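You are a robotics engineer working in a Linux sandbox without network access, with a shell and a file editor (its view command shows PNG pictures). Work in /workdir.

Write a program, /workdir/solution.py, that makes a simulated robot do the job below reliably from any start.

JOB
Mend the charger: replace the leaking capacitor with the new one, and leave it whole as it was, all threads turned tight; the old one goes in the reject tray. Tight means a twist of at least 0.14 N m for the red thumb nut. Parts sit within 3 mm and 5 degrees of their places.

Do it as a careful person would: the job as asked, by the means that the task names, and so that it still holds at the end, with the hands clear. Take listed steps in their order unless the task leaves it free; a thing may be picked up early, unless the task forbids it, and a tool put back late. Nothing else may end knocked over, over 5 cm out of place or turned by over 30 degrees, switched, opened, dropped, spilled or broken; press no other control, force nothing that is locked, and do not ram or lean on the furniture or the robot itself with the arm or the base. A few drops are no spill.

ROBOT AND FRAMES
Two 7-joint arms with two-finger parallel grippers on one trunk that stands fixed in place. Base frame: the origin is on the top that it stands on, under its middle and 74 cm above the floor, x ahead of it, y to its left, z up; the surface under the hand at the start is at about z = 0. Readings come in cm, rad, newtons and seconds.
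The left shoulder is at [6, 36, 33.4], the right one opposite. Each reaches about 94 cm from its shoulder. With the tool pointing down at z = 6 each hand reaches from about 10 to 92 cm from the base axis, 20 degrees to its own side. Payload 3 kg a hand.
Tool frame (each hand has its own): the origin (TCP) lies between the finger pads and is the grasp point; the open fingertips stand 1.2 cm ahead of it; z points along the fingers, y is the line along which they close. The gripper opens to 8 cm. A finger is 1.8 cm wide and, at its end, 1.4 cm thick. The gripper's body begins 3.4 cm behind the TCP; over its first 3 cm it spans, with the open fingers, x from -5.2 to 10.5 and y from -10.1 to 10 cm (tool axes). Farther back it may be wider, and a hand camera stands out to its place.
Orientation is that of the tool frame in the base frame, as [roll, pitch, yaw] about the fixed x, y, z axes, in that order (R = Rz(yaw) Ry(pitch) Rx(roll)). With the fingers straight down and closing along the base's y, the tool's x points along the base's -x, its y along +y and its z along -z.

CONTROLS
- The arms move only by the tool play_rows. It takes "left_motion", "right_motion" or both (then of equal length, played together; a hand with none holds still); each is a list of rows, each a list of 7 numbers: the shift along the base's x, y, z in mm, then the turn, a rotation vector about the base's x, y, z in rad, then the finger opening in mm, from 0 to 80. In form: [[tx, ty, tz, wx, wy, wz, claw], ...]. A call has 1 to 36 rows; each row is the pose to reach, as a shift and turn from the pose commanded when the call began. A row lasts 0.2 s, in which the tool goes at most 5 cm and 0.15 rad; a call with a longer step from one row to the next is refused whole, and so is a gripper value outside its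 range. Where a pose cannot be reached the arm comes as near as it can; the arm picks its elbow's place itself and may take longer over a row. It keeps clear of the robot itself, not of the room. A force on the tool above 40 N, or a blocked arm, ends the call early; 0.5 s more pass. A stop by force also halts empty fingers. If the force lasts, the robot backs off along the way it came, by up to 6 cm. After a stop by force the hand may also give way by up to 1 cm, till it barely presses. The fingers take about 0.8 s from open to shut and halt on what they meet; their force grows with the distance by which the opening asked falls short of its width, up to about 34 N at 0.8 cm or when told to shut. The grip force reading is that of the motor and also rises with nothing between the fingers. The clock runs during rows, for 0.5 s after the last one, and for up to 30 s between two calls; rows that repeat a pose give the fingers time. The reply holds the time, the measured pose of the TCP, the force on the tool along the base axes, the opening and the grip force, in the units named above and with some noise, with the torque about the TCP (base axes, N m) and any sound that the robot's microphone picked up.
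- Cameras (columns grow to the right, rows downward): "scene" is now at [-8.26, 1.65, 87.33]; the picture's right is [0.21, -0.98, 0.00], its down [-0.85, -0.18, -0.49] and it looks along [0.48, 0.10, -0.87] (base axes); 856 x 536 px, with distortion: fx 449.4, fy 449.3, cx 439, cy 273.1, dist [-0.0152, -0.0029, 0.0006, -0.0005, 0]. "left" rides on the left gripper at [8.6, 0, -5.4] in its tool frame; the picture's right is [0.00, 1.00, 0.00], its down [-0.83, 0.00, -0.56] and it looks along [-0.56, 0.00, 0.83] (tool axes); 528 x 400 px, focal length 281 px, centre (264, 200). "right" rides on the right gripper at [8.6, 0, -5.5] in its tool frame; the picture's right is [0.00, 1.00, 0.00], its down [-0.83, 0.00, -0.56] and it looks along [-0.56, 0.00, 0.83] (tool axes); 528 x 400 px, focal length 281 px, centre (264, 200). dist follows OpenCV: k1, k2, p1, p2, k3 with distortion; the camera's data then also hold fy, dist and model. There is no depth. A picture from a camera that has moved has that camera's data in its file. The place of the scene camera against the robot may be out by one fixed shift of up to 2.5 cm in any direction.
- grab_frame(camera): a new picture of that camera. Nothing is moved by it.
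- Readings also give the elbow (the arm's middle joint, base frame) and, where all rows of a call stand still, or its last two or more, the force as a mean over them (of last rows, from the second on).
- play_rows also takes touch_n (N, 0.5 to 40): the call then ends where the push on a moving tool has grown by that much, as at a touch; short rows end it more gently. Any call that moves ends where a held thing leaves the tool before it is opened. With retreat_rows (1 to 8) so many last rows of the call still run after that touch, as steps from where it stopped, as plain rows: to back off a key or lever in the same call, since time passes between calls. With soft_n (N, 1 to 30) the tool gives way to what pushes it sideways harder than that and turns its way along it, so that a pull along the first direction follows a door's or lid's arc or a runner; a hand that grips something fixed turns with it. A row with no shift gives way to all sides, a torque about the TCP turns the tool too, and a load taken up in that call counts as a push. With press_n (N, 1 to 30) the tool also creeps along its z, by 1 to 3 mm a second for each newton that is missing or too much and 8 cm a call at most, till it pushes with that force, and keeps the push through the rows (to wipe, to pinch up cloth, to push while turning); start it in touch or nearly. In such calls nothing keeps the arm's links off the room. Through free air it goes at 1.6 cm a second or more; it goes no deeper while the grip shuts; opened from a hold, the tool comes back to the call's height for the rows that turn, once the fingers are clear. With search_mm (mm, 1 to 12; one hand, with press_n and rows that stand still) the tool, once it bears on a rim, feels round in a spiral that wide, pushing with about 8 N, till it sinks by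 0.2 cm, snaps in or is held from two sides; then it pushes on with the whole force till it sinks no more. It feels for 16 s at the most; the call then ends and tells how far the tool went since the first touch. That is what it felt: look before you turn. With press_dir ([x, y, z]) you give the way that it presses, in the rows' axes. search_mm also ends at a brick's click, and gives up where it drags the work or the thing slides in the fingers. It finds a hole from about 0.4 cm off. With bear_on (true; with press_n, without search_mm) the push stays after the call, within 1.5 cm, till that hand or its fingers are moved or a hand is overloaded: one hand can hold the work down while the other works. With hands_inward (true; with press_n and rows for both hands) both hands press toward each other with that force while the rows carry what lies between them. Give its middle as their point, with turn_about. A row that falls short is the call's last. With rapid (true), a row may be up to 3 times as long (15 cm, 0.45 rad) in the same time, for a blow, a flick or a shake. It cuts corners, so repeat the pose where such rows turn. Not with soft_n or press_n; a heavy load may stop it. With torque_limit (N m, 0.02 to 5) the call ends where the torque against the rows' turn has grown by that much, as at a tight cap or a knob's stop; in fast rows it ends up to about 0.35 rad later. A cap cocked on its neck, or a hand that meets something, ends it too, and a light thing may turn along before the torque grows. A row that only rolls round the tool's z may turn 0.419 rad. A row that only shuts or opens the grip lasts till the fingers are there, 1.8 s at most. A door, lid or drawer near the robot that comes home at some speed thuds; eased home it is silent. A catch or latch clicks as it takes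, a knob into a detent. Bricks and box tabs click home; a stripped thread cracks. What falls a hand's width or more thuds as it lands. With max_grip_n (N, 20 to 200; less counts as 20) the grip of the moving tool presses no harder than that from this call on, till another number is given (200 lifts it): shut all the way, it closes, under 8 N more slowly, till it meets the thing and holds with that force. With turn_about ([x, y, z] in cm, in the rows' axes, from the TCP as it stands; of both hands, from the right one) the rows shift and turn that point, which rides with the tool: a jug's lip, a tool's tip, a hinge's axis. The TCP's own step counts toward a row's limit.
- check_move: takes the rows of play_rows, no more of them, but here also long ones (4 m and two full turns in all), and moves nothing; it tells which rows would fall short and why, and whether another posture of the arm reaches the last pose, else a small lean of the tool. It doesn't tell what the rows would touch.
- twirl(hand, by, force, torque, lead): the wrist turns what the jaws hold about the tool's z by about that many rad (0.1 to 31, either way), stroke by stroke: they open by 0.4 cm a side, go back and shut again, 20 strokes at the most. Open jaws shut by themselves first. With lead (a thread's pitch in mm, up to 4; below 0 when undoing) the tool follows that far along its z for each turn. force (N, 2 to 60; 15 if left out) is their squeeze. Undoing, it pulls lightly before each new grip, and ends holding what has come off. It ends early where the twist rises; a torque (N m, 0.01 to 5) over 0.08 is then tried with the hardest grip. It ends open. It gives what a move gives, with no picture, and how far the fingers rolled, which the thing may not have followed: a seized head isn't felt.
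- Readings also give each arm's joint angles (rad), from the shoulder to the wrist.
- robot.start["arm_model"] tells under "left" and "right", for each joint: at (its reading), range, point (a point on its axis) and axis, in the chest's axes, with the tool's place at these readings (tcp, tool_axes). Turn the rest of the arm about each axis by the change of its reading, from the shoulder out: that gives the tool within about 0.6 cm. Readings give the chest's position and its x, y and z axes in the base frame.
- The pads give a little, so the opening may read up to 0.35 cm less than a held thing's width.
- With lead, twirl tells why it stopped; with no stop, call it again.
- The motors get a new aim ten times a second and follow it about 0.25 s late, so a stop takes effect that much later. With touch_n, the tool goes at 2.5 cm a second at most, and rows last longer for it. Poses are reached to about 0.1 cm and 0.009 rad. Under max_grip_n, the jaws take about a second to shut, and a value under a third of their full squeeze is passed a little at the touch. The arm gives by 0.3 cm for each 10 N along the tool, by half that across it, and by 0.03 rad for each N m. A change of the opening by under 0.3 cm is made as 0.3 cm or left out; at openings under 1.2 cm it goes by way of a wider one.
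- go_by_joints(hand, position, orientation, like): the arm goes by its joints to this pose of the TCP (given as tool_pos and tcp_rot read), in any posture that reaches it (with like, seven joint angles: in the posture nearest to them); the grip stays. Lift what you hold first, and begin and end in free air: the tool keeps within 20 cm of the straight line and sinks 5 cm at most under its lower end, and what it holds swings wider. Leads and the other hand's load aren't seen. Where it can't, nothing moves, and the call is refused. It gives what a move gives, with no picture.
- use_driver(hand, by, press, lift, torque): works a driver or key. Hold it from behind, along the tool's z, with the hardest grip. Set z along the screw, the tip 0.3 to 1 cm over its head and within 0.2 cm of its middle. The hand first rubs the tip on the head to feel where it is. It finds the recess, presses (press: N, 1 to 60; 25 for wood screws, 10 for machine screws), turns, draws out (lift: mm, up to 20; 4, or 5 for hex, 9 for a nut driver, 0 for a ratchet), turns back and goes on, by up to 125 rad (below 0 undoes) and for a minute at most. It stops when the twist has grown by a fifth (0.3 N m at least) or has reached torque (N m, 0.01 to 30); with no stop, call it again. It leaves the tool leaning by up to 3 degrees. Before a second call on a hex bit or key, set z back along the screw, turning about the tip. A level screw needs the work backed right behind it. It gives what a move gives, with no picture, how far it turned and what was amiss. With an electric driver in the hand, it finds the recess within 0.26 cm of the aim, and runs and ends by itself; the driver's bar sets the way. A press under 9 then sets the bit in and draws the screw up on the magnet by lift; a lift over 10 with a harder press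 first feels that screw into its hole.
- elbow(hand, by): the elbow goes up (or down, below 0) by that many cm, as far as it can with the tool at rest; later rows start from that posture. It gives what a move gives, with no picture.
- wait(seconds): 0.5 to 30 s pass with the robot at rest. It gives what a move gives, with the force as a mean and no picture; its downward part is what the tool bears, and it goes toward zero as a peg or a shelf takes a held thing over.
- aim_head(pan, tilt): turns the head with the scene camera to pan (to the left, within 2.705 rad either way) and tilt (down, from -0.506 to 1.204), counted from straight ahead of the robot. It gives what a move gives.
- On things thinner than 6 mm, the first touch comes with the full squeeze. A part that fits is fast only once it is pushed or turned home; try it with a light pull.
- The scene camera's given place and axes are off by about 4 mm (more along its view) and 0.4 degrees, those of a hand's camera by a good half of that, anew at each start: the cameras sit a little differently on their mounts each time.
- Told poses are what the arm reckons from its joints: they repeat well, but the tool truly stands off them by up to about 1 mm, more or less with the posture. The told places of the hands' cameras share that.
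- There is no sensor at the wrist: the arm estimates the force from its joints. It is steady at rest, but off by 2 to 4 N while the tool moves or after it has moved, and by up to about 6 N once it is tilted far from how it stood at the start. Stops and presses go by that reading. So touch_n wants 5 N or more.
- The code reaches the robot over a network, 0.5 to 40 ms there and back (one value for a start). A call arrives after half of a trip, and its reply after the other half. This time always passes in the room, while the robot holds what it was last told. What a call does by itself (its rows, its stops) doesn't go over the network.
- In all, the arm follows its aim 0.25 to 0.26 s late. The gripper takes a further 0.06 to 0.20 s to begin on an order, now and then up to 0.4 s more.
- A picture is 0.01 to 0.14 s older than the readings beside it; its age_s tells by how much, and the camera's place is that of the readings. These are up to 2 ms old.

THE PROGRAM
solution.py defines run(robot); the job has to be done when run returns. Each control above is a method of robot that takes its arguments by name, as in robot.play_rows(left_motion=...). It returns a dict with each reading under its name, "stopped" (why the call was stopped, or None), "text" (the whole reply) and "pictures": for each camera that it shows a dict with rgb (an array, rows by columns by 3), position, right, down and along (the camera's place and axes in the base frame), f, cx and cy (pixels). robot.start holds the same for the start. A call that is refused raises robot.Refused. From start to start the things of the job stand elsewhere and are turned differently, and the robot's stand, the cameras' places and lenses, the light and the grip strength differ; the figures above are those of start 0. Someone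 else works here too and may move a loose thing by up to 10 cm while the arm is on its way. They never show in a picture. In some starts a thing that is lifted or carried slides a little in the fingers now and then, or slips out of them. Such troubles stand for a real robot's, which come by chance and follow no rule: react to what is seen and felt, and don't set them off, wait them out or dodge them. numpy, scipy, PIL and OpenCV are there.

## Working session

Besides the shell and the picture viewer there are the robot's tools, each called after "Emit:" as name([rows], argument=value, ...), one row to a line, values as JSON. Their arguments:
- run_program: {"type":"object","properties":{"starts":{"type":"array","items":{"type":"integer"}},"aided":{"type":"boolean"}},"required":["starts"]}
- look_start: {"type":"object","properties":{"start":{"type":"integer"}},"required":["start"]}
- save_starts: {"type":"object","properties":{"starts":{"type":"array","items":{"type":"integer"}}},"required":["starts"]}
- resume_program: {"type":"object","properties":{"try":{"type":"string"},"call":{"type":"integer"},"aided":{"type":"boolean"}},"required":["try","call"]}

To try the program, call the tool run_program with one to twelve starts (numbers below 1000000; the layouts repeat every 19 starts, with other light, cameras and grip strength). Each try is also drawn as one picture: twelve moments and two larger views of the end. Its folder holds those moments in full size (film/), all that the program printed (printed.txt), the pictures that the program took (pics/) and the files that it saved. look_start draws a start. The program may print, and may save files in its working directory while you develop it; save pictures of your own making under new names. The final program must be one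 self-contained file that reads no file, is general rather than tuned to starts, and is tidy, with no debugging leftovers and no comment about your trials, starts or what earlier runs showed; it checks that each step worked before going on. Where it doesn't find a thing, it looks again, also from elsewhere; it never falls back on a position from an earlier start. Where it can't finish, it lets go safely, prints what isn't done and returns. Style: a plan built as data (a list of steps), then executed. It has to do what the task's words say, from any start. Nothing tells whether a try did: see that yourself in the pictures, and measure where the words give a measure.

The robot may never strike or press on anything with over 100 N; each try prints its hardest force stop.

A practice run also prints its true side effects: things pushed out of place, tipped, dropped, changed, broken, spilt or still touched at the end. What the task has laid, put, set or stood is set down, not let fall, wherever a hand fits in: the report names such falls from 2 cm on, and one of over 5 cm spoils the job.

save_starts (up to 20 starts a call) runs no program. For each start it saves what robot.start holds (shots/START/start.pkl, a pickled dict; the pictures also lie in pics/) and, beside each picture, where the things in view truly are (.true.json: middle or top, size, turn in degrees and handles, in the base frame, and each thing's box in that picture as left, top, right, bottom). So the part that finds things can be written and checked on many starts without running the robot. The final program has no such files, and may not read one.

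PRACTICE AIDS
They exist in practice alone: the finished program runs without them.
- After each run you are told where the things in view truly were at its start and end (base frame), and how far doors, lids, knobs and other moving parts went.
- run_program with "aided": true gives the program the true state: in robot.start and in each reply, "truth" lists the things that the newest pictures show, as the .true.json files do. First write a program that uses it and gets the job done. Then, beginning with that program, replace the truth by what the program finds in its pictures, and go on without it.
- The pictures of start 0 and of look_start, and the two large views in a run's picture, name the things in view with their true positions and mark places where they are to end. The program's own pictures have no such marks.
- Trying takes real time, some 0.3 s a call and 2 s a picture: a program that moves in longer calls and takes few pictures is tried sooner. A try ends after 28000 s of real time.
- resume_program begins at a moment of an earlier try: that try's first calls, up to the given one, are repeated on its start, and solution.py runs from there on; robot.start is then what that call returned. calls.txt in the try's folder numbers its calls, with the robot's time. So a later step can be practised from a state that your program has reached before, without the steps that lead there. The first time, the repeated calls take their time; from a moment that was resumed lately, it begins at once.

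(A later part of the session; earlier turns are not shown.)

View /tmp/m.png

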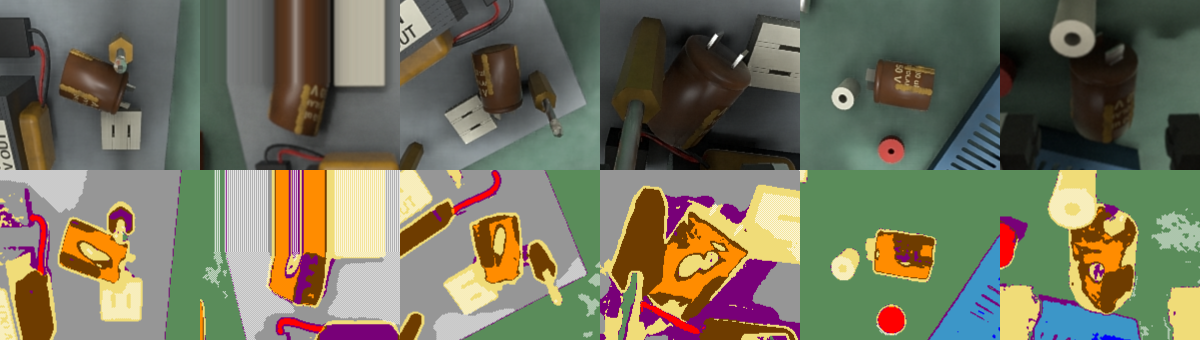

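```bash
cd /workdir; cat build.sh; wc -l src/*.py dev/*.py; cat src/a_head.py src/b_arm.py
```

```text
#!/bin/bash
# build.sh -> clean solution; build.sh x.py ... -> with dev hook and extra files
cd /workdir
if [ $# = 0 ]; then cat src/*.py > solution.py; else (cat src/*.py dev/hook.py; for f in "$@"; do cat dev/$f; done) > solution.py; fi
python3 -m py_compile solution.py
    88 src/a_head.py
   231 src/b_arm.py
   215 src/c_view.py
   160 src/d_parts.py
   167 src/e_find.py
   553 src/f_work.py
    50 src/g_plan.py
    17 dev/bl.py
    16 dev/bl2.py
    12 dev/bl3.py
    14 dev/d1.py
     2 dev/d2.py
     4 dev/d5.py
    12 dev/d6.py
     1 dev/d7.py
    12 dev/d8.py
    16 dev/d9.py
     9 dev/ds.py
    22 dev/e1.py
    15 dev/e2.py
    23 dev/e3.py
    16 dev/e4.py
    23 dev/e5.py
     7 dev/ed.py
    18 dev/ev.py
    23 dev/ev2.py
    12 dev/ev3.py
     1 dev/full.py
    94 dev/hook.py
    21 dev/hue.py
    10 dev/jl.py
   114 dev/lib0.py
    15 dev/maps.py
    16 dev/mont.py
    11 dev/nuts.py
    25 dev/park.py
    13 dev/see.py
    12 dev/slides.py
     1 dev/st.py
     4 dev/state.py
    10 dev/tr.py
    82 dev/vis.py
  2167 total
"""Mend the charger: swap the leaking capacitor for the new one and close it up again.

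The right hand does the work. The left hand takes the new capacitor off the bench and passes
it over end first, so that the right hand holds it upright. Everything is found with the hand
cameras, by fitting the outlines of the parts to the pictures.

Lengths are in cm and angles in rad. A pose is a 4 x 4 matrix in the base frame.
"""
import itertools
import math
from collections import namedtuple
from dataclasses import dataclass

import cv2
import numpy as np
from scipy.ndimage import map_coordinates
from scipy.optimize import least_squares
from scipy.spatial.transform import Rotation


class Trouble(Exception):
    """Something did not work; the step may be tried again."""


# ---------------------------------------------------------------- poses

deg = math.radians
UPRIGHT = np.eye(4)
FLIP = np.diag([-1.0, 1.0, -1.0, 1.0])


def shift(x=0.0, y=0.0, z=0.0):
    pose = np.eye(4)
    pose[:3, 3] = x, y, z
    return pose


def turn(x=0.0, y=0.0, z=0.0):
    """The turn by a rotation vector."""
    pose = np.eye(4)
    pose[:3, :3] = Rotation.from_rotvec([x, y, z]).as_matrix()
    return pose


def nudge(step):
    """The pose of a shift (first three numbers) and a turn (last three)."""
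    return shift(*step[:3]) @ turn(*step[3:])


def inverse(pose):
    return np.linalg.inv(pose)


def place_of(pose):
    return pose[:3, 3].copy()


def turn_of(pose):
    return Rotation.from_matrix(pose[:3, :3]).as_rotvec()


def yaw_of(pose):
    return math.atan2(pose[1, 0], pose[0, 0])


def carry(pose, points):
    return np.asarray(points, float) @ pose[:3, :3].T + pose[:3, 3]


def level(x, y, z, yaw):
    return shift(x, y, z) @ turn(z=yaw)


def at_height(pose, z):
    return shift(z=z - pose[2, 3]) @ pose


def apart(a, b):
    """Distance and angle between two poses."""
    return np.linalg.norm(a[:3, 3] - b[:3, 3]), np.linalg.norm(turn_of(a @ inverse(b)))


def unit(vector):
    return vector / np.maximum(np.linalg.norm(vector, axis=-1, keepdims=True), 1e-9)


def wrap(angle, period=2 * math.pi):
    return (angle + period / 2) % period - period / 2


# ---------------------------------------------------------------- arms

TRAVEL = 18.0       # height of the tool at which whatever it carries clears the charger
RESTING = 29.0      # height of the tool at rest
NEAREST = 28.5      # how near to its own shoulder a hand works well
ROLL = 2.15         # how far its last joint may stand from the middle
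SQUEEZE = 0.9       # how far under a part's width the fingers are sent to hold it


class Station:
    """The robot and its newest readings."""

    def __init__(self, robot):
        self.robot, self.readings = robot, robot.start

    def call(self, control, **arguments):
        try:
            reply = getattr(self.robot, control)(**arguments)
        except self.robot.Refused as refusal:
            raise Trouble(f"{control} was refused: {refusal}") from refusal
        self.readings = {**self.readings, **reply}
        return reply


class Arm:
    """One arm with its gripper and its camera."""

    def __init__(self, station, side, travel, way_out):
        model = station.readings["arm_model"][side]
        self.station, self.side = station, side
        self.travel = travel        # the height at which it crosses the bench
        self.way_out = way_out      # the bearings by which it swings to its place of rest
        self.shoulder = np.add(model["point"][0], station.readings["chest position"])
        self.outward = math.copysign(1.0, self.shoulder[1])
        self.roll_middle = np.mean(model["range"][6])
        self.opening = min(8.0, self.gap)
        self.mount = np.zeros(6)    # how the camera truly sits against its told place
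        self.white = None           # the mat's colour as this camera sees it
        self.load = None            # the part in the fingers

    def read(self, name):
        return np.array(self.station.readings[f"{self.side}_{name}"], float)

    @property
    def pose(self):
        pose = shift(*self.read("tool_pos"))
        pose[:3, :3] = Rotation.from_euler("xyz", self.read("tcp_rot")).as_matrix()
        return pose

    @property
    def gap(self):
        return float(self.read("finger_gap"))

    def look(self):
        picture = self.station.call("grab_frame", camera=self.side)["pictures"][self.side]
        if self.white is None:
            self.white = mat_colour(picture["rgb"])
        return View(picture, self)

    def reach_to(self, pose):
        """The level line from the shoulder to the wrist of a tool pose."""
        return (carry(pose, [0, 0, -21]) - self.shoulder)[:2]

    def bearing(self, pose):
        return math.atan2(*self.reach_to(pose)[::-1])

    def roll_at(self, pose):
        """The last joint's angle from its middle, with the tool pointing down at this pose."""
        return wrap(self.bearing(pose) - yaw_of(pose @ FLIP) + self.outward * self.roll_middle)

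    def rolled(self, pose, roll):
        """A downward pose, turned so that the last joint stands this far from its middle."""
        return pose @ turn(z=roll - self.roll_at(pose))

    def strain(self, pose):
        """How far a downward pose lies outside the range in which the arm moves freely."""
        own = np.linalg.norm(self.reach_to(pose))
        other = math.dist(pose[:2, 3], self.shoulder[:2] * [1, -1])
        return np.maximum([NEAREST - own, own - 68, 17 - other, 10 * (abs(self.roll_at(pose)) - ROLL)], 0).sum()

    def tucked(self, bearing, height):
        """The pose near the shoulder in which the arm points along a bearing."""
        return level(*self.shoulder[:2], height, bearing) @ shift(NEAREST + 7) @ FLIP

    def path(self, goals, stride):
        """Poses for rows through the goals, rolling the way that the wrist has room."""
        start, poses = self.pose, []
        roll = -self.outward * (self.read("joint angles")[6] - self.roll_middle)
        for goal in goals:
            axis = np.cross(start[:3, 2], goal[:3, 2])
            lean = math.atan2(np.linalg.norm(axis), start[:3, 2] @ goal[:3, 2])
            leaning = unit(axis) * lean
            twist = yaw_of(inverse(turn(*leaning) @ start) @ goal)
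            roll += self.bearing(goal) - self.bearing(start)
            twist = wrap(roll + twist) - roll
            roll += twist
            way = place_of(goal) - place_of(start)
            count = math.ceil(max(np.linalg.norm(way) / stride, (lean + abs(twist)) / 0.14, 1))
            for part in np.r_[np.arange(1, count + 1) / count, 1.0]:
                pose = turn(*(leaning * part)) @ start @ turn(z=twist * part)
                pose[:3, 3] = place_of(start) + way * part
                poses.append(pose)
            start = goal
        return poses

    def rows(self, origin, poses):
        """The rows that lead through the poses; their turns count on past half a circle."""
        rows, last = [], np.zeros(3)
        for pose in poses:
            turned = turn_of(pose @ inverse(origin))
            last = min((turned, turned - 2 * math.pi * unit(turned)), key=lambda way: np.linalg.norm(way - last))
            rows.append([float(v) for v in (*10 * (place_of(pose) - place_of(origin)), *last, 10 * self.opening)])
        return rows

    def play(self, rows, **options):
        reply = self.station.call("play_rows", **{f"{self.side}_motion": rows}, **options)
        if self.has_lost_load():
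            raise Trouble(f"the {self.load.name} slipped out of the fingers")
        return reply

    def stand(self, **options):
        """Play rows that stand still."""
        return self.play(self.rows(UPRIGHT, [UPRIGHT] * 2), **options)

    def has_lost_load(self):
        return self.load is not None and self.gap < self.opening + 0.35

    def move(self, *goals, stride=3.5, touch=None):
        """Go through the goals in straight lines. With touch, tell whether something was met."""
        origin, poses = self.pose, self.path(goals, stride)
        options = {"touch_n": touch} if touch else {}
        for first in range(0, len(poses), 36):
            batch = poses[first:first + 36]
            reply = self.play(self.rows(origin, batch), **options)
            if reply["stopped"] and touch:
                return True
            if reply["stopped"]:
                raise Trouble(f"the {self.side} hand was stopped: {reply['stopped']}")
            distance, angle = apart(self.pose, batch[-1])
            if "out of reach" in reply["text"] and (distance > 0.5 or angle > 0.05):
                raise Trouble(f"the {self.side} hand cannot reach {place_of(batch[-1]).round()}")
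            origin = batch[-1]
        return False

    def route(self, goal):
        """The way up, across and down to a goal, bending round the arm's own shoulder."""
        start, height = self.pose, max(self.travel, goal[2, 3])
        ends = [[at_height(pose, height)] if pose[2, 3] < height - 0.5 else [] for pose in (start, goal)]
        line = np.linspace(place_of(start), place_of(goal), 30)[:, :2] - self.shoulder[:2]
        x, y = line[np.linalg.norm(line, axis=1).argmin()]
        bends = []
        if math.hypot(x, y) < min(NEAREST, *np.linalg.norm(line[[0, -1]], axis=1)) - 1:
            first, last = self.bearing(start), self.bearing(goal)
            bearings = np.linspace(first, last, 2 + math.ceil(abs(last - first) / deg(45)))
            bends = [self.tucked(bearing, height) for bearing in bearings[1:-1]]
        return (*ends[0], *bends, *ends[1], goal)

    def fly(self, goal):
        """Go to a goal over the top of everything, with the elbow up."""
        along, elbow = unit(self.reach_to(self.pose)), self.read("elbow") - self.shoulder
        if abs(along[0] * elbow[1] - along[1] * elbow[0]) > 8:
            self.station.call("elbow", hand=self.side, by=30)
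        self.move(*self.route(goal))

    def swing(self, bearings):
        """Turn about the shoulder from bearing to bearing, in the arm's plain posture."""
        for bearing in bearings:
            pose = self.tucked(bearing, RESTING)
            self.station.call("go_by_joints", hand=self.side, position=place_of(pose).tolist(),
                              orientation=Rotation.from_matrix(pose[:3, :3]).as_euler("xyz").tolist(),
                              like=[-self.outward * bearing, -0.6, 0, 2.7, 0, 1.0, 0])

    def is_resting(self):
        return apart(self.pose, self.tucked(self.way_out[-1], RESTING))[0] < 2

    def is_twisted(self):
        """Whether the upper arm has rolled over, which leaves it little room to move."""
        return abs(self.read("joint angles")[2]) > 1.5

    def retire(self):
        """Go to the place of rest, out of the other arm's way."""
        if not self.is_resting():
            self.fly(self.tucked(self.way_out[0], RESTING))
            self.swing(self.way_out)

    def wake(self):
        """Get ready to move over the bench."""
        if self.is_twisted():
            self.retire()
        if self.is_resting():
            self.swing(self.way_out[-2::-1])

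    def settle(self, goal):
        """Go to a goal nearby and take up what the joints' friction leaves of the move."""
        for _ in range(3):
            self.move(goal, stride=1.5)
            distance, angle = apart(self.pose, goal)
            if distance < 0.07 and angle < 0.008:
                return

    def can_reach(self, goal):
        origin, poses = self.pose, self.path(self.route(goal), 3.5)
        picked = np.linspace(0, len(poses) - 1, min(len(poses), 24)).round().astype(int)
        rows = self.rows(origin, [poses[i] for i in picked])
        return "fall short" not in self.station.call("check_move", **{f"{self.side}_motion": rows})["text"]

    def grip(self, opening):
        """Set the opening and tell the gap that results."""
        self.opening = opening
        self.stand()
        return self.gap

    def twirl(self, by, **options):
        reply = self.station.call("twirl", hand=self.side, by=by, **options)
        self.opening = self.gap - (SQUEEZE if "still held" in reply["text"] else 0.0)
        return reply

    def wring(self):
        """Turn on with the hardest grip, so far that the fingers slip; tell the twist that this took."""
        def twists(*steps):
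            for step in steps:
                self.move(self.pose @ turn(z=step))
                yield self.read("torque")[2]

        opening, idle = self.opening, np.mean([*twists(*[-0.12] * 6, 0.04, 0.04)])
        self.grip(0.0)
        loaded = np.convolve([*twists(*[0.08] * 16)], np.ones(3) / 3, "valid").max()
        self.grip(opening)
        return loaded - idle
```

```bash
cd /workdir; cat src/c_view.py src/d_parts.py
```

```text
# ---------------------------------------------------------------- pictures

# Hue (degrees), saturation and lightness of each material, in log colour ratios against the mat.
COLOURS = {
    "mat": ((-165, -118), (0.14, 0.40), (-1.5, 1.0)),
    "green": ((-165, -115), (0.45, 9.0), (-2.0, 1.0)),
    "red": ((-24, 20), (0.40, 9.0), (-2.5, 1.5)),
    "orange": ((-50, -10), (0.45, 9.0), (-1.8, 1.5)),
    "brown": ((-90, -35), (0.22, 9.0), (-2.5, -0.1)),
    "beige": ((-115, -30), (0.05, 0.35), (-1.8, 1.5)),
    "steel blue": ((130, 175), (0.15, 0.65), (-2.0, 1.0)),
    "blue": ((95, 148), (0.28, 9.0), (-2.4, 1.0)),
    "grey": ((-180, 180), (0.0, 0.10), (-0.9, 1.0)),
    "white": ((-180, 180), (0.0, 0.22), (0.05, 3.0)),
}
CONTRASTS = {"darker": -1, "lighter": 1}
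MAT_TINT = np.array([-0.19, -0.15])


def tints(rgb):
    """Log red and log blue over green, and log brightness."""
    smooth = cv2.GaussianBlur(rgb.astype(np.float32), (0, 0), 1.0) + 4
    return np.log(np.dstack([smooth[..., 0] / smooth[..., 1], smooth[..., 2] / smooth[..., 1],
                             smooth.mean(axis=2)]))


def mat_colour(rgb):
    """The commonest greenish colour in a picture, which serves as the white balance."""
    values = tints(rgb).reshape(-1, 3)
    values = values[(values[:, 0] + values[:, 1] < -0.18) & (values[:, 2] > 3.2)]
    centre = np.median(values, axis=0)
    for radius in (0.15, 0.08, 0.05):
        centre = np.median(values[np.linalg.norm(values[:, :2] - centre[:2], axis=1) < radius], axis=0)
    return centre


def hull_of(pixels):
    return cv2.convexHull(pixels.astype(np.float32), returnPoints=False)[:, 0]


class View:
    """A picture of a hand camera, with the pose that it was taken from."""

    def __init__(self, picture, arm):
        self.arm, self.tool, self.gap = arm, arm.pose, arm.gap
        self.rgb = picture["rgb"]
        self.smooth = cv2.GaussianBlur(self.rgb.astype(np.float32), (0, 0), 0.7)
        self.focal, self.centre = picture["f"], np.array([picture["cx"], picture["cy"]]) - 0.5
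        self.told = shift(*picture["position"])
        axes = np.array([picture[name] for name in ("right", "down", "along")]).T
        self.told[:3, :3] = Rotation.from_matrix(axes).as_matrix()
        self.masks = {}
        self.hidden = self.cover([carry(self.tool, finger) for finger in fingers(self.gap)])

    def ignoring(self, part):
        """This view without the pixels that a part covers."""
        grown = cv2.dilate(self.cover(part.solids).view(np.uint8), np.ones((15, 15), np.uint8))
        self.hidden = self.hidden | (grown > 0)
        return self

    @property
    def camera(self):
        return self.told @ nudge(self.arm.mount)

    def project(self, points, camera=None):
        """Pixels of points in the base frame; those behind the camera land far outside."""
        local = carry(inverse(self.camera if camera is None else camera), points)
        return self.centre + self.focal * local[..., :2] / np.maximum(local[..., 2:], 0.01)

    def at_level(self, pixel, z):
        """The point at height z that a pixel shows."""
        camera = self.camera
        ray = camera[:3, :3] @ np.r_[(pixel - self.centre) / self.focal, 1.0]
        return place_of(camera) + ray * (z - camera[2, 3]) / min(ray[2], -1e-3)

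    def cover(self, solids):
        """The mask of the pixels that these convex solids cover."""
        mask = np.zeros(self.rgb.shape[:2], np.uint8)
        for corners in solids:
            pixels = np.clip(self.project(corners), -5000, 5000)
            cv2.fillConvexPoly(mask, (8 * pixels[hull_of(pixels)]).round().astype(np.int32), 1, shift=3)
        return mask > 0

    def mask(self, colour):
        """The pixels of a material."""
        if not self.masks:
            tint = tints(self.rgb) - self.arm.white
            red, blue = tint[..., 0] + MAT_TINT[0], tint[..., 1] + MAT_TINT[1]
            values = np.degrees(np.arctan2(blue, red)), np.hypot(red, blue), tint[..., 2]
            for name, ranges in COLOURS.items():
                self.masks[name] = np.all([(low <= value) & (value <= high)
                                           for value, (low, high) in zip(values, ranges)], axis=0)
        return self.masks[colour]

    def read(self, mask, pixels, beyond=False):
        """A mask's values at the pixels."""
        return map_coordinates(mask.view(np.uint8), [pixels[..., 1], pixels[..., 0]], order=0,
                               cval=beyond) > 0

    def bare_mat(self):
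        """The pixels that lie well within a wide stretch of mat."""
        mask = cv2.erode((self.mask("mat") & ~self.hidden).view(np.uint8), np.ones((5, 5), np.uint8))
        _, labels, stats, _ = cv2.connectedComponentsWithStats(mask)
        return (mask > 0) & (stats[labels, cv2.CC_STAT_AREA] > 2500)

    def edges(self, pixels, normals, inside, outside, reach):
        """How far along each normal the one material gives way to the other; NaN where it does not."""
        steps = np.arange(-reach - 3, reach + 3.1, 0.5)
        line = pixels[:, None] + steps[None, :, None] * normals[:, None]
        colour = cv2.remap(self.smooth, line.astype(np.float32), None, cv2.INTER_CUBIC)
        slope = np.linalg.norm(np.gradient(colour, 0.5, axis=1), axis=2)
        if inside == "any":
            fits = slope[:, 6:-6] > 2
        elif inside in CONTRASTS:
            fits = CONTRASTS[inside] * (colour[:, 3:-9, 0] - colour[:, 9:-3, 0]) > 8
        else:
            within = self.read(self.mask(inside), line)
            beyond = self.read(self.mask(outside), line) if outside else ~within
            fits = (within[:, :-12] | within[:, 2:-10]) & (beyond[:, 12:] | beyond[:, 10:-2])
        fits &= ~self.read(self.hidden, line[:, 8:-4], beyond=True)
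        before, peak, after = slope[:, 5:-7], slope[:, 6:-6], slope[:, 7:-5]
        merit = peak * fits * (peak >= before) * (peak > after) / (1 + (steps[6:-6] / reach) ** 2)
        best = np.arange(len(pixels)), merit.argmax(axis=1)
        bend = np.minimum(before[best] + after[best] - 2 * peak[best], -1e-6)
        offset = steps[6:-6][best[1]] + 0.25 * (before[best] - after[best]) / bend
        return np.where(merit[best] > 1.0, offset, np.nan)


# ---------------------------------------------------------------- fitting outlines

Patch = namedtuple("Patch", "corners colour around", defaults=(None, None))


def outline(view, patches, pose):
    """For each patch, points on its visible outline (part frame), their pixels and outward normals.

    Patches are convex and listed from the bottom up. A flat one shows only from above.
    """
    eye = carry(inverse(pose), place_of(view.camera))
    shown = [patch for patch in patches if np.ptp(patch.corners[:, 2]) > 0 or eye[2] > patch.corners[0, 2]]
    if eye[2] < 0:
        shown.reverse()
    rims = []
    for patch in shown:
        pixels = np.clip(view.project(carry(pose, patch.corners)), -5000, 5000)
        order = hull_of(pixels)
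        rims.append((patch.corners[np.r_[order, order[0]]], pixels[np.r_[order, order[0]]]))
    for index, (patch, (corners, rim)) in enumerate(zip(shown, rims)):
        sides = np.diff(rim, axis=0)
        run = np.r_[0, np.cumsum(np.linalg.norm(sides, axis=1))]
        along = np.interp(np.arange(1.0, run[-1], 3.0), run, np.arange(len(run)))
        side, part = along.astype(int), (along % 1)[:, None]
        points = corners[side] * (1 - part) + corners[side + 1] * part
        pixels = view.project(carry(pose, points))
        normals = unit(sides[side] @ [[0, -1], [1, 0]])
        keep = ~view.read(view.hidden, pixels + normals, beyond=True)
        for other, (_, cover) in enumerate(rims):
            if other > index or (other < index and shown[other].colour == patch.colour):
                edge = np.diff(cover, axis=0) @ [[0, -1], [1, 0]]
                probe = pixels + 2 * normals
                keep &= (probe @ edge.T > (cover[:-1] * edge).sum(axis=1)).any(axis=1)
        if patch.colour and keep.any():
            yield patch, points[keep], pixels[keep], normals[keep]


Fit = namedtuple("Fit", "pose support merit mount", defaults=(0.0, 0.0, None))


def fit(patches, pose, views, slack, frame=None, mount_slack=(0,) * 6, reaches=(10, 5, 3, 2)):
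    """Move a part so that its outlines meet the edges in the views.

    slack holds how far it may plausibly shift and turn along the axes of the frame (its own, if
    none is given), mount_slack the same for the camera on its mount. The support is the share of
    the outline that was found in place; the merit also grows with that outline's length.
    """
    frame = pose if frame is None else frame
    scale = np.r_[slack, mount_slack].astype(float)
    free = scale > 0
    arm = views[0].arm
    mount = arm.mount

    def unpack(values):
        step = np.zeros(12)
        step[free] = values * scale[free]
        return frame @ nudge(step[:6]) @ inverse(frame) @ pose, mount + step[6:]

    def misses(values, matches):
        moved, sitting = unpack(values)
        return np.concatenate([
            ((view.project(carry(moved, points), view.told @ nudge(sitting)) - edge) * normals).sum(axis=1)
            for view, points, edge, normals in matches])

    values, support = np.zeros(free.sum()), 0.0
    for reach in reaches:
        moved, arm.mount = unpack(values)
        matches, total = [], 0
        for view in views:
            for patch, points, pixels, normals in outline(view, patches, moved):
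                offsets = view.edges(pixels, normals, patch.colour, patch.around, reach)
                good = np.isfinite(offsets)
                total += len(points)
                matches.append((view, points[good], (pixels + offsets[:, None] * normals)[good], normals[good]))
        arm.mount = mount
        if sum(len(match[1]) for match in matches) < 8:
            return Fit(pose)

        def cost(values):
            miss = misses(values, matches)
            return np.r_[miss / np.sqrt(1 + (4 * miss / reach) ** 2) / 1.5, values]
        values = least_squares(cost, values, max_nfev=12, xtol=1e-4).x
        support = (np.abs(misses(values, matches)) < 1.2).sum() / total
    moved, sitting = unpack(values)
    return Fit(moved, support, (support - 0.25) * total, sitting)


# ---------------------------------------------------------------- the parts

def box(x, y, z):
    """The corners of a box with these ranges; a single number is a half width."""
    ranges = [(-span, span) if np.isscalar(span) else span for span in (x, y, z)]
    return np.unique(np.array(list(itertools.product(*ranges)), float), axis=0)


def drum(radius, *heights, x=0.0):
    """The corners of an upright cylinder, or with one height of a disc."""
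    angles = np.linspace(0, 2 * math.pi, 40, endpoint=False)
    return np.array([(x + radius * math.cos(a), radius * math.sin(a), z) for z in heights for a in angles])


def fingers(gap):
    """The solids of both fingers in the tool frame."""
    half = gap / 2
    tip = box(1.0, (half + 0.3, half + 1.7), (-1.6, 1.3))
    link = np.vstack([box(1.1, (half + 0.6, half + 2.0), (-0.5, -0.5)),
                      box(1.8, (half + 2.0, half + 6.5), (-4.5, -4.5))])
    return [solid * [1, side, 1] for solid in (tip, link) for side in (-1, 1)]


def hand_points(opening):
    """Points on the underside of the hand in the tool frame: fingers, body, motor and camera."""
    def grid(xs, ys, z):
        return [(x, y, z) for x in xs for y in ys]
    half = opening / 2
    return np.array(
        [point for side in (-1, 1) for out, z in ((0.0, 1.2), (0.7, 1.2), (1.4, 1.2), (2.6, -1.0), (3.9, -2.2))
         for point in grid((-0.9, 0, 0.9), [side * (half + out)], z)]
        + grid((-2.1, -1.0, 0, 1.0, 2.1), np.linspace(-10.2, 10.2, 19), -3.2)
        + grid((-5.3, -4.3, -3.3), (-1.7, -0.8, 0, 0.8, 1.7), -4.3)
        + grid(np.linspace(7.4, 11.4, 5), (-1.5, -0.7, 0, 0.7, 1.5), -4.7))


# A part's frame has its origin in the middle of its foot, z up and x along its length. The
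# charger's lies on the bench under the socket, with x along the line of the studs.
STUD, STUD_TOP, SOCKET_TOP = 5.8, 11.3, 2.45


@dataclass(eq=False)
class Kind:
    """The shape of a part and how it is handled."""

    patches: list
    mark: tuple             # the colour by which it is spotted, and the patch that has it
    period: float           # the turn about z after which it looks the same; 0 if it is round
    rests: list             # the poses in which it can lie on the bench
    grip: float = 0.0       # the height of the grasp point above its foot
    width: float = 0.0      # the gap of the fingers on it
    opening: float = 0.0    # their gap on the way to it


def on_its_side(radius, length):
    return shift(z=radius) @ turn(y=deg(90)) @ shift(z=-length / 2)


NUT = Kind(
    [Patch(drum(0.71, 0, 0.45), "red"), Patch(drum(1.08, 0.45, 1.36), "red"), Patch(drum(0.26, 1.37), "darker")],
    ("red", 1), 0, [UPRIGHT], grip=1.45, width=2.1, opening=3.4)
GUARD = Kind(
    [Patch(box(7.4, sides, (0, 1.6)), "steel blue") for sides in ((-2.74, -2.54), (2.54, 2.74))]
    + [Patch(box(7.4, 2.74, (1.45, 1.6)), "steel blue")],
    ("steel blue", 2), math.pi, [UPRIGHT], grip=1.65, width=5.45, opening=7.0)
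SLEEVE = Kind(
    [Patch(drum(0.75, 0, 3.2), "beige"), Patch(drum(0.285, 3.21), "darker")],
    ("beige", 0), 0, [UPRIGHT, on_its_side(0.75, 3.2)], grip=2.2, width=1.43, opening=2.8)
BOARD = Kind(
    [Patch(box(7.19, 2.39, (0, 0.16)), "green")]
    + [Patch(drum(0.9, 0.17, x=x), "beige", "green") for x in (-STUD, STUD)]
    + [Patch(box((-3.79, -2.97), 1.32, (0.16, 1.16)), "red"), Patch(box(2.04, 1.49, (0.16, 2.41)), "darker")],
    ("green", 0), 2 * math.pi, [UPRIGHT], grip=1.8, width=2.95, opening=4.4)
BLADES = [Patch(box(0.4, (y - 0.06, y + 0.06), (-0.7, 0)), "lighter") for y in (-0.6, 0.6)]
BLADE_TIPS = [Patch(box(0.44, (y - 0.07, y + 0.07), (-0.7, -0.69)), "lighter") for y in (-0.6, 0.6)]
BLADE_END = BLADE_TIPS + [Patch(drum(1.45, 0.5, 3.95)), Patch(drum(1.43, 0, 0.1), "any")]
BARREL = [Patch(drum(1.445, 0, 3.92), "any")]
NEW_CAPACITOR = Kind(
    BLADES + [Patch(drum(1.46, 0, 3.92), "blue")],
    ("blue", 2), math.pi, [on_its_side(1.5, 4.0)], grip=3.6, width=2.87, opening=4.6)
OLD_CAPACITOR = Kind(
    [Patch(drum(1.45, 0, 3.95), "brown")],
    ("brown", 0), 0, [UPRIGHT, on_its_side(1.5, 4.0)], grip=3.6, width=2.87, opening=4.6)
TRAY = Kind([Patch(box(5.5, 4.5, (0, 2.8)), "orange", "mat")], ("orange", 0), math.pi, [UPRIGHT])
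CHARGER = Kind(
    [Patch(box(8.45, (-10.14, 3.72), (0, 1.48)), "grey", "mat"),
     Patch(box(1.5, 1.5, (SOCKET_TOP, SOCKET_TOP)), "lighter"),
     Patch(box((-7.6, -5.4), (-9.2, -5.8), (1.5, 3.2))),
     Patch(box(2.4, (-9.9, -5.1), (2.5, 6.0))),
     Patch(box(3.9, (-8.7, -6.3), (1.5, 7.17))),
     Patch(box(2.47, (-8.31, -6.64), (7.18, 7.18)), "lighter")]
    + [Patch(drum(0.45, 1.5, 6.7, x=x)) for x in (-STUD, STUD)]
    + [Patch(drum(0.25, 6.7, STUD_TOP, x=x)) for x in (-STUD, STUD)],
    ("white", 5), 2 * math.pi, [UPRIGHT])

# What the charger is made of, from the bottom up, and where each part sits on it.
STACK = {
    "old capacitor": (OLD_CAPACITOR, shift(z=SOCKET_TOP)),
    "new capacitor": (NEW_CAPACITOR, shift(z=SOCKET_TOP)),
    "board": (BOARD, shift(z=6.7)),
    "first sleeve": (SLEEVE, shift(-STUD, 0, 6.86)),
    "second sleeve": (SLEEVE, shift(STUD, 0, 6.86)),
    "guard": (GUARD, shift(z=8.6)),
    "first nut": (NUT, shift(-STUD, 0, 10.23)),
    "second nut": (NUT, shift(STUD, 0, 10.23)),
}


def solids_of(kind, pose):
    return [carry(pose, patch.corners) for patch in kind.patches]


def middle_of(kind, pose):
    corners = np.vstack(solids_of(kind, pose))
    return (corners.min(axis=0) + corners.max(axis=0)) / 2


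def length_of(kind):
    """The height of a part's top above its foot."""
    return max(patch.corners[:, 2].max() for patch in kind.patches)


def is_lying(pose):
    return abs(pose[2, 2]) < 0.7


class Part:
    """A thing of the job and what is known of where it is.

    It rides on a carrier (the charger or an arm) or else lies on the bench. offset is its pose on
    the carrier or on the bench, and None while that is not known.
    """

    def __init__(self, name, kind, seat=None):
        self.name, self.kind, self.seat = name, kind, seat
        self.carrier, self.offset = None, None
        self.is_ready = False   # whether the hand holds it as it is needed for fitting
        self.parking = None     # the pose on the bench that is kept free for it
        self.lost_over = None   # the place where it last left the fingers

    @property
    def pose(self):
        return self.offset if self.carrier is None else self.carrier.pose @ self.offset

    @property
    def solids(self):
        return solids_of(self.kind, self.pose)

    @property
    def middle(self):
        return middle_of(self.kind, self.pose)

    def is_lost(self):
        self.lost_over, self.carrier, self.offset = self.middle, None, None

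    def rides_on(self, carrier, pose):
        self.carrier = carrier
        self.offset = pose if carrier is None else inverse(carrier.pose) @ pose
```

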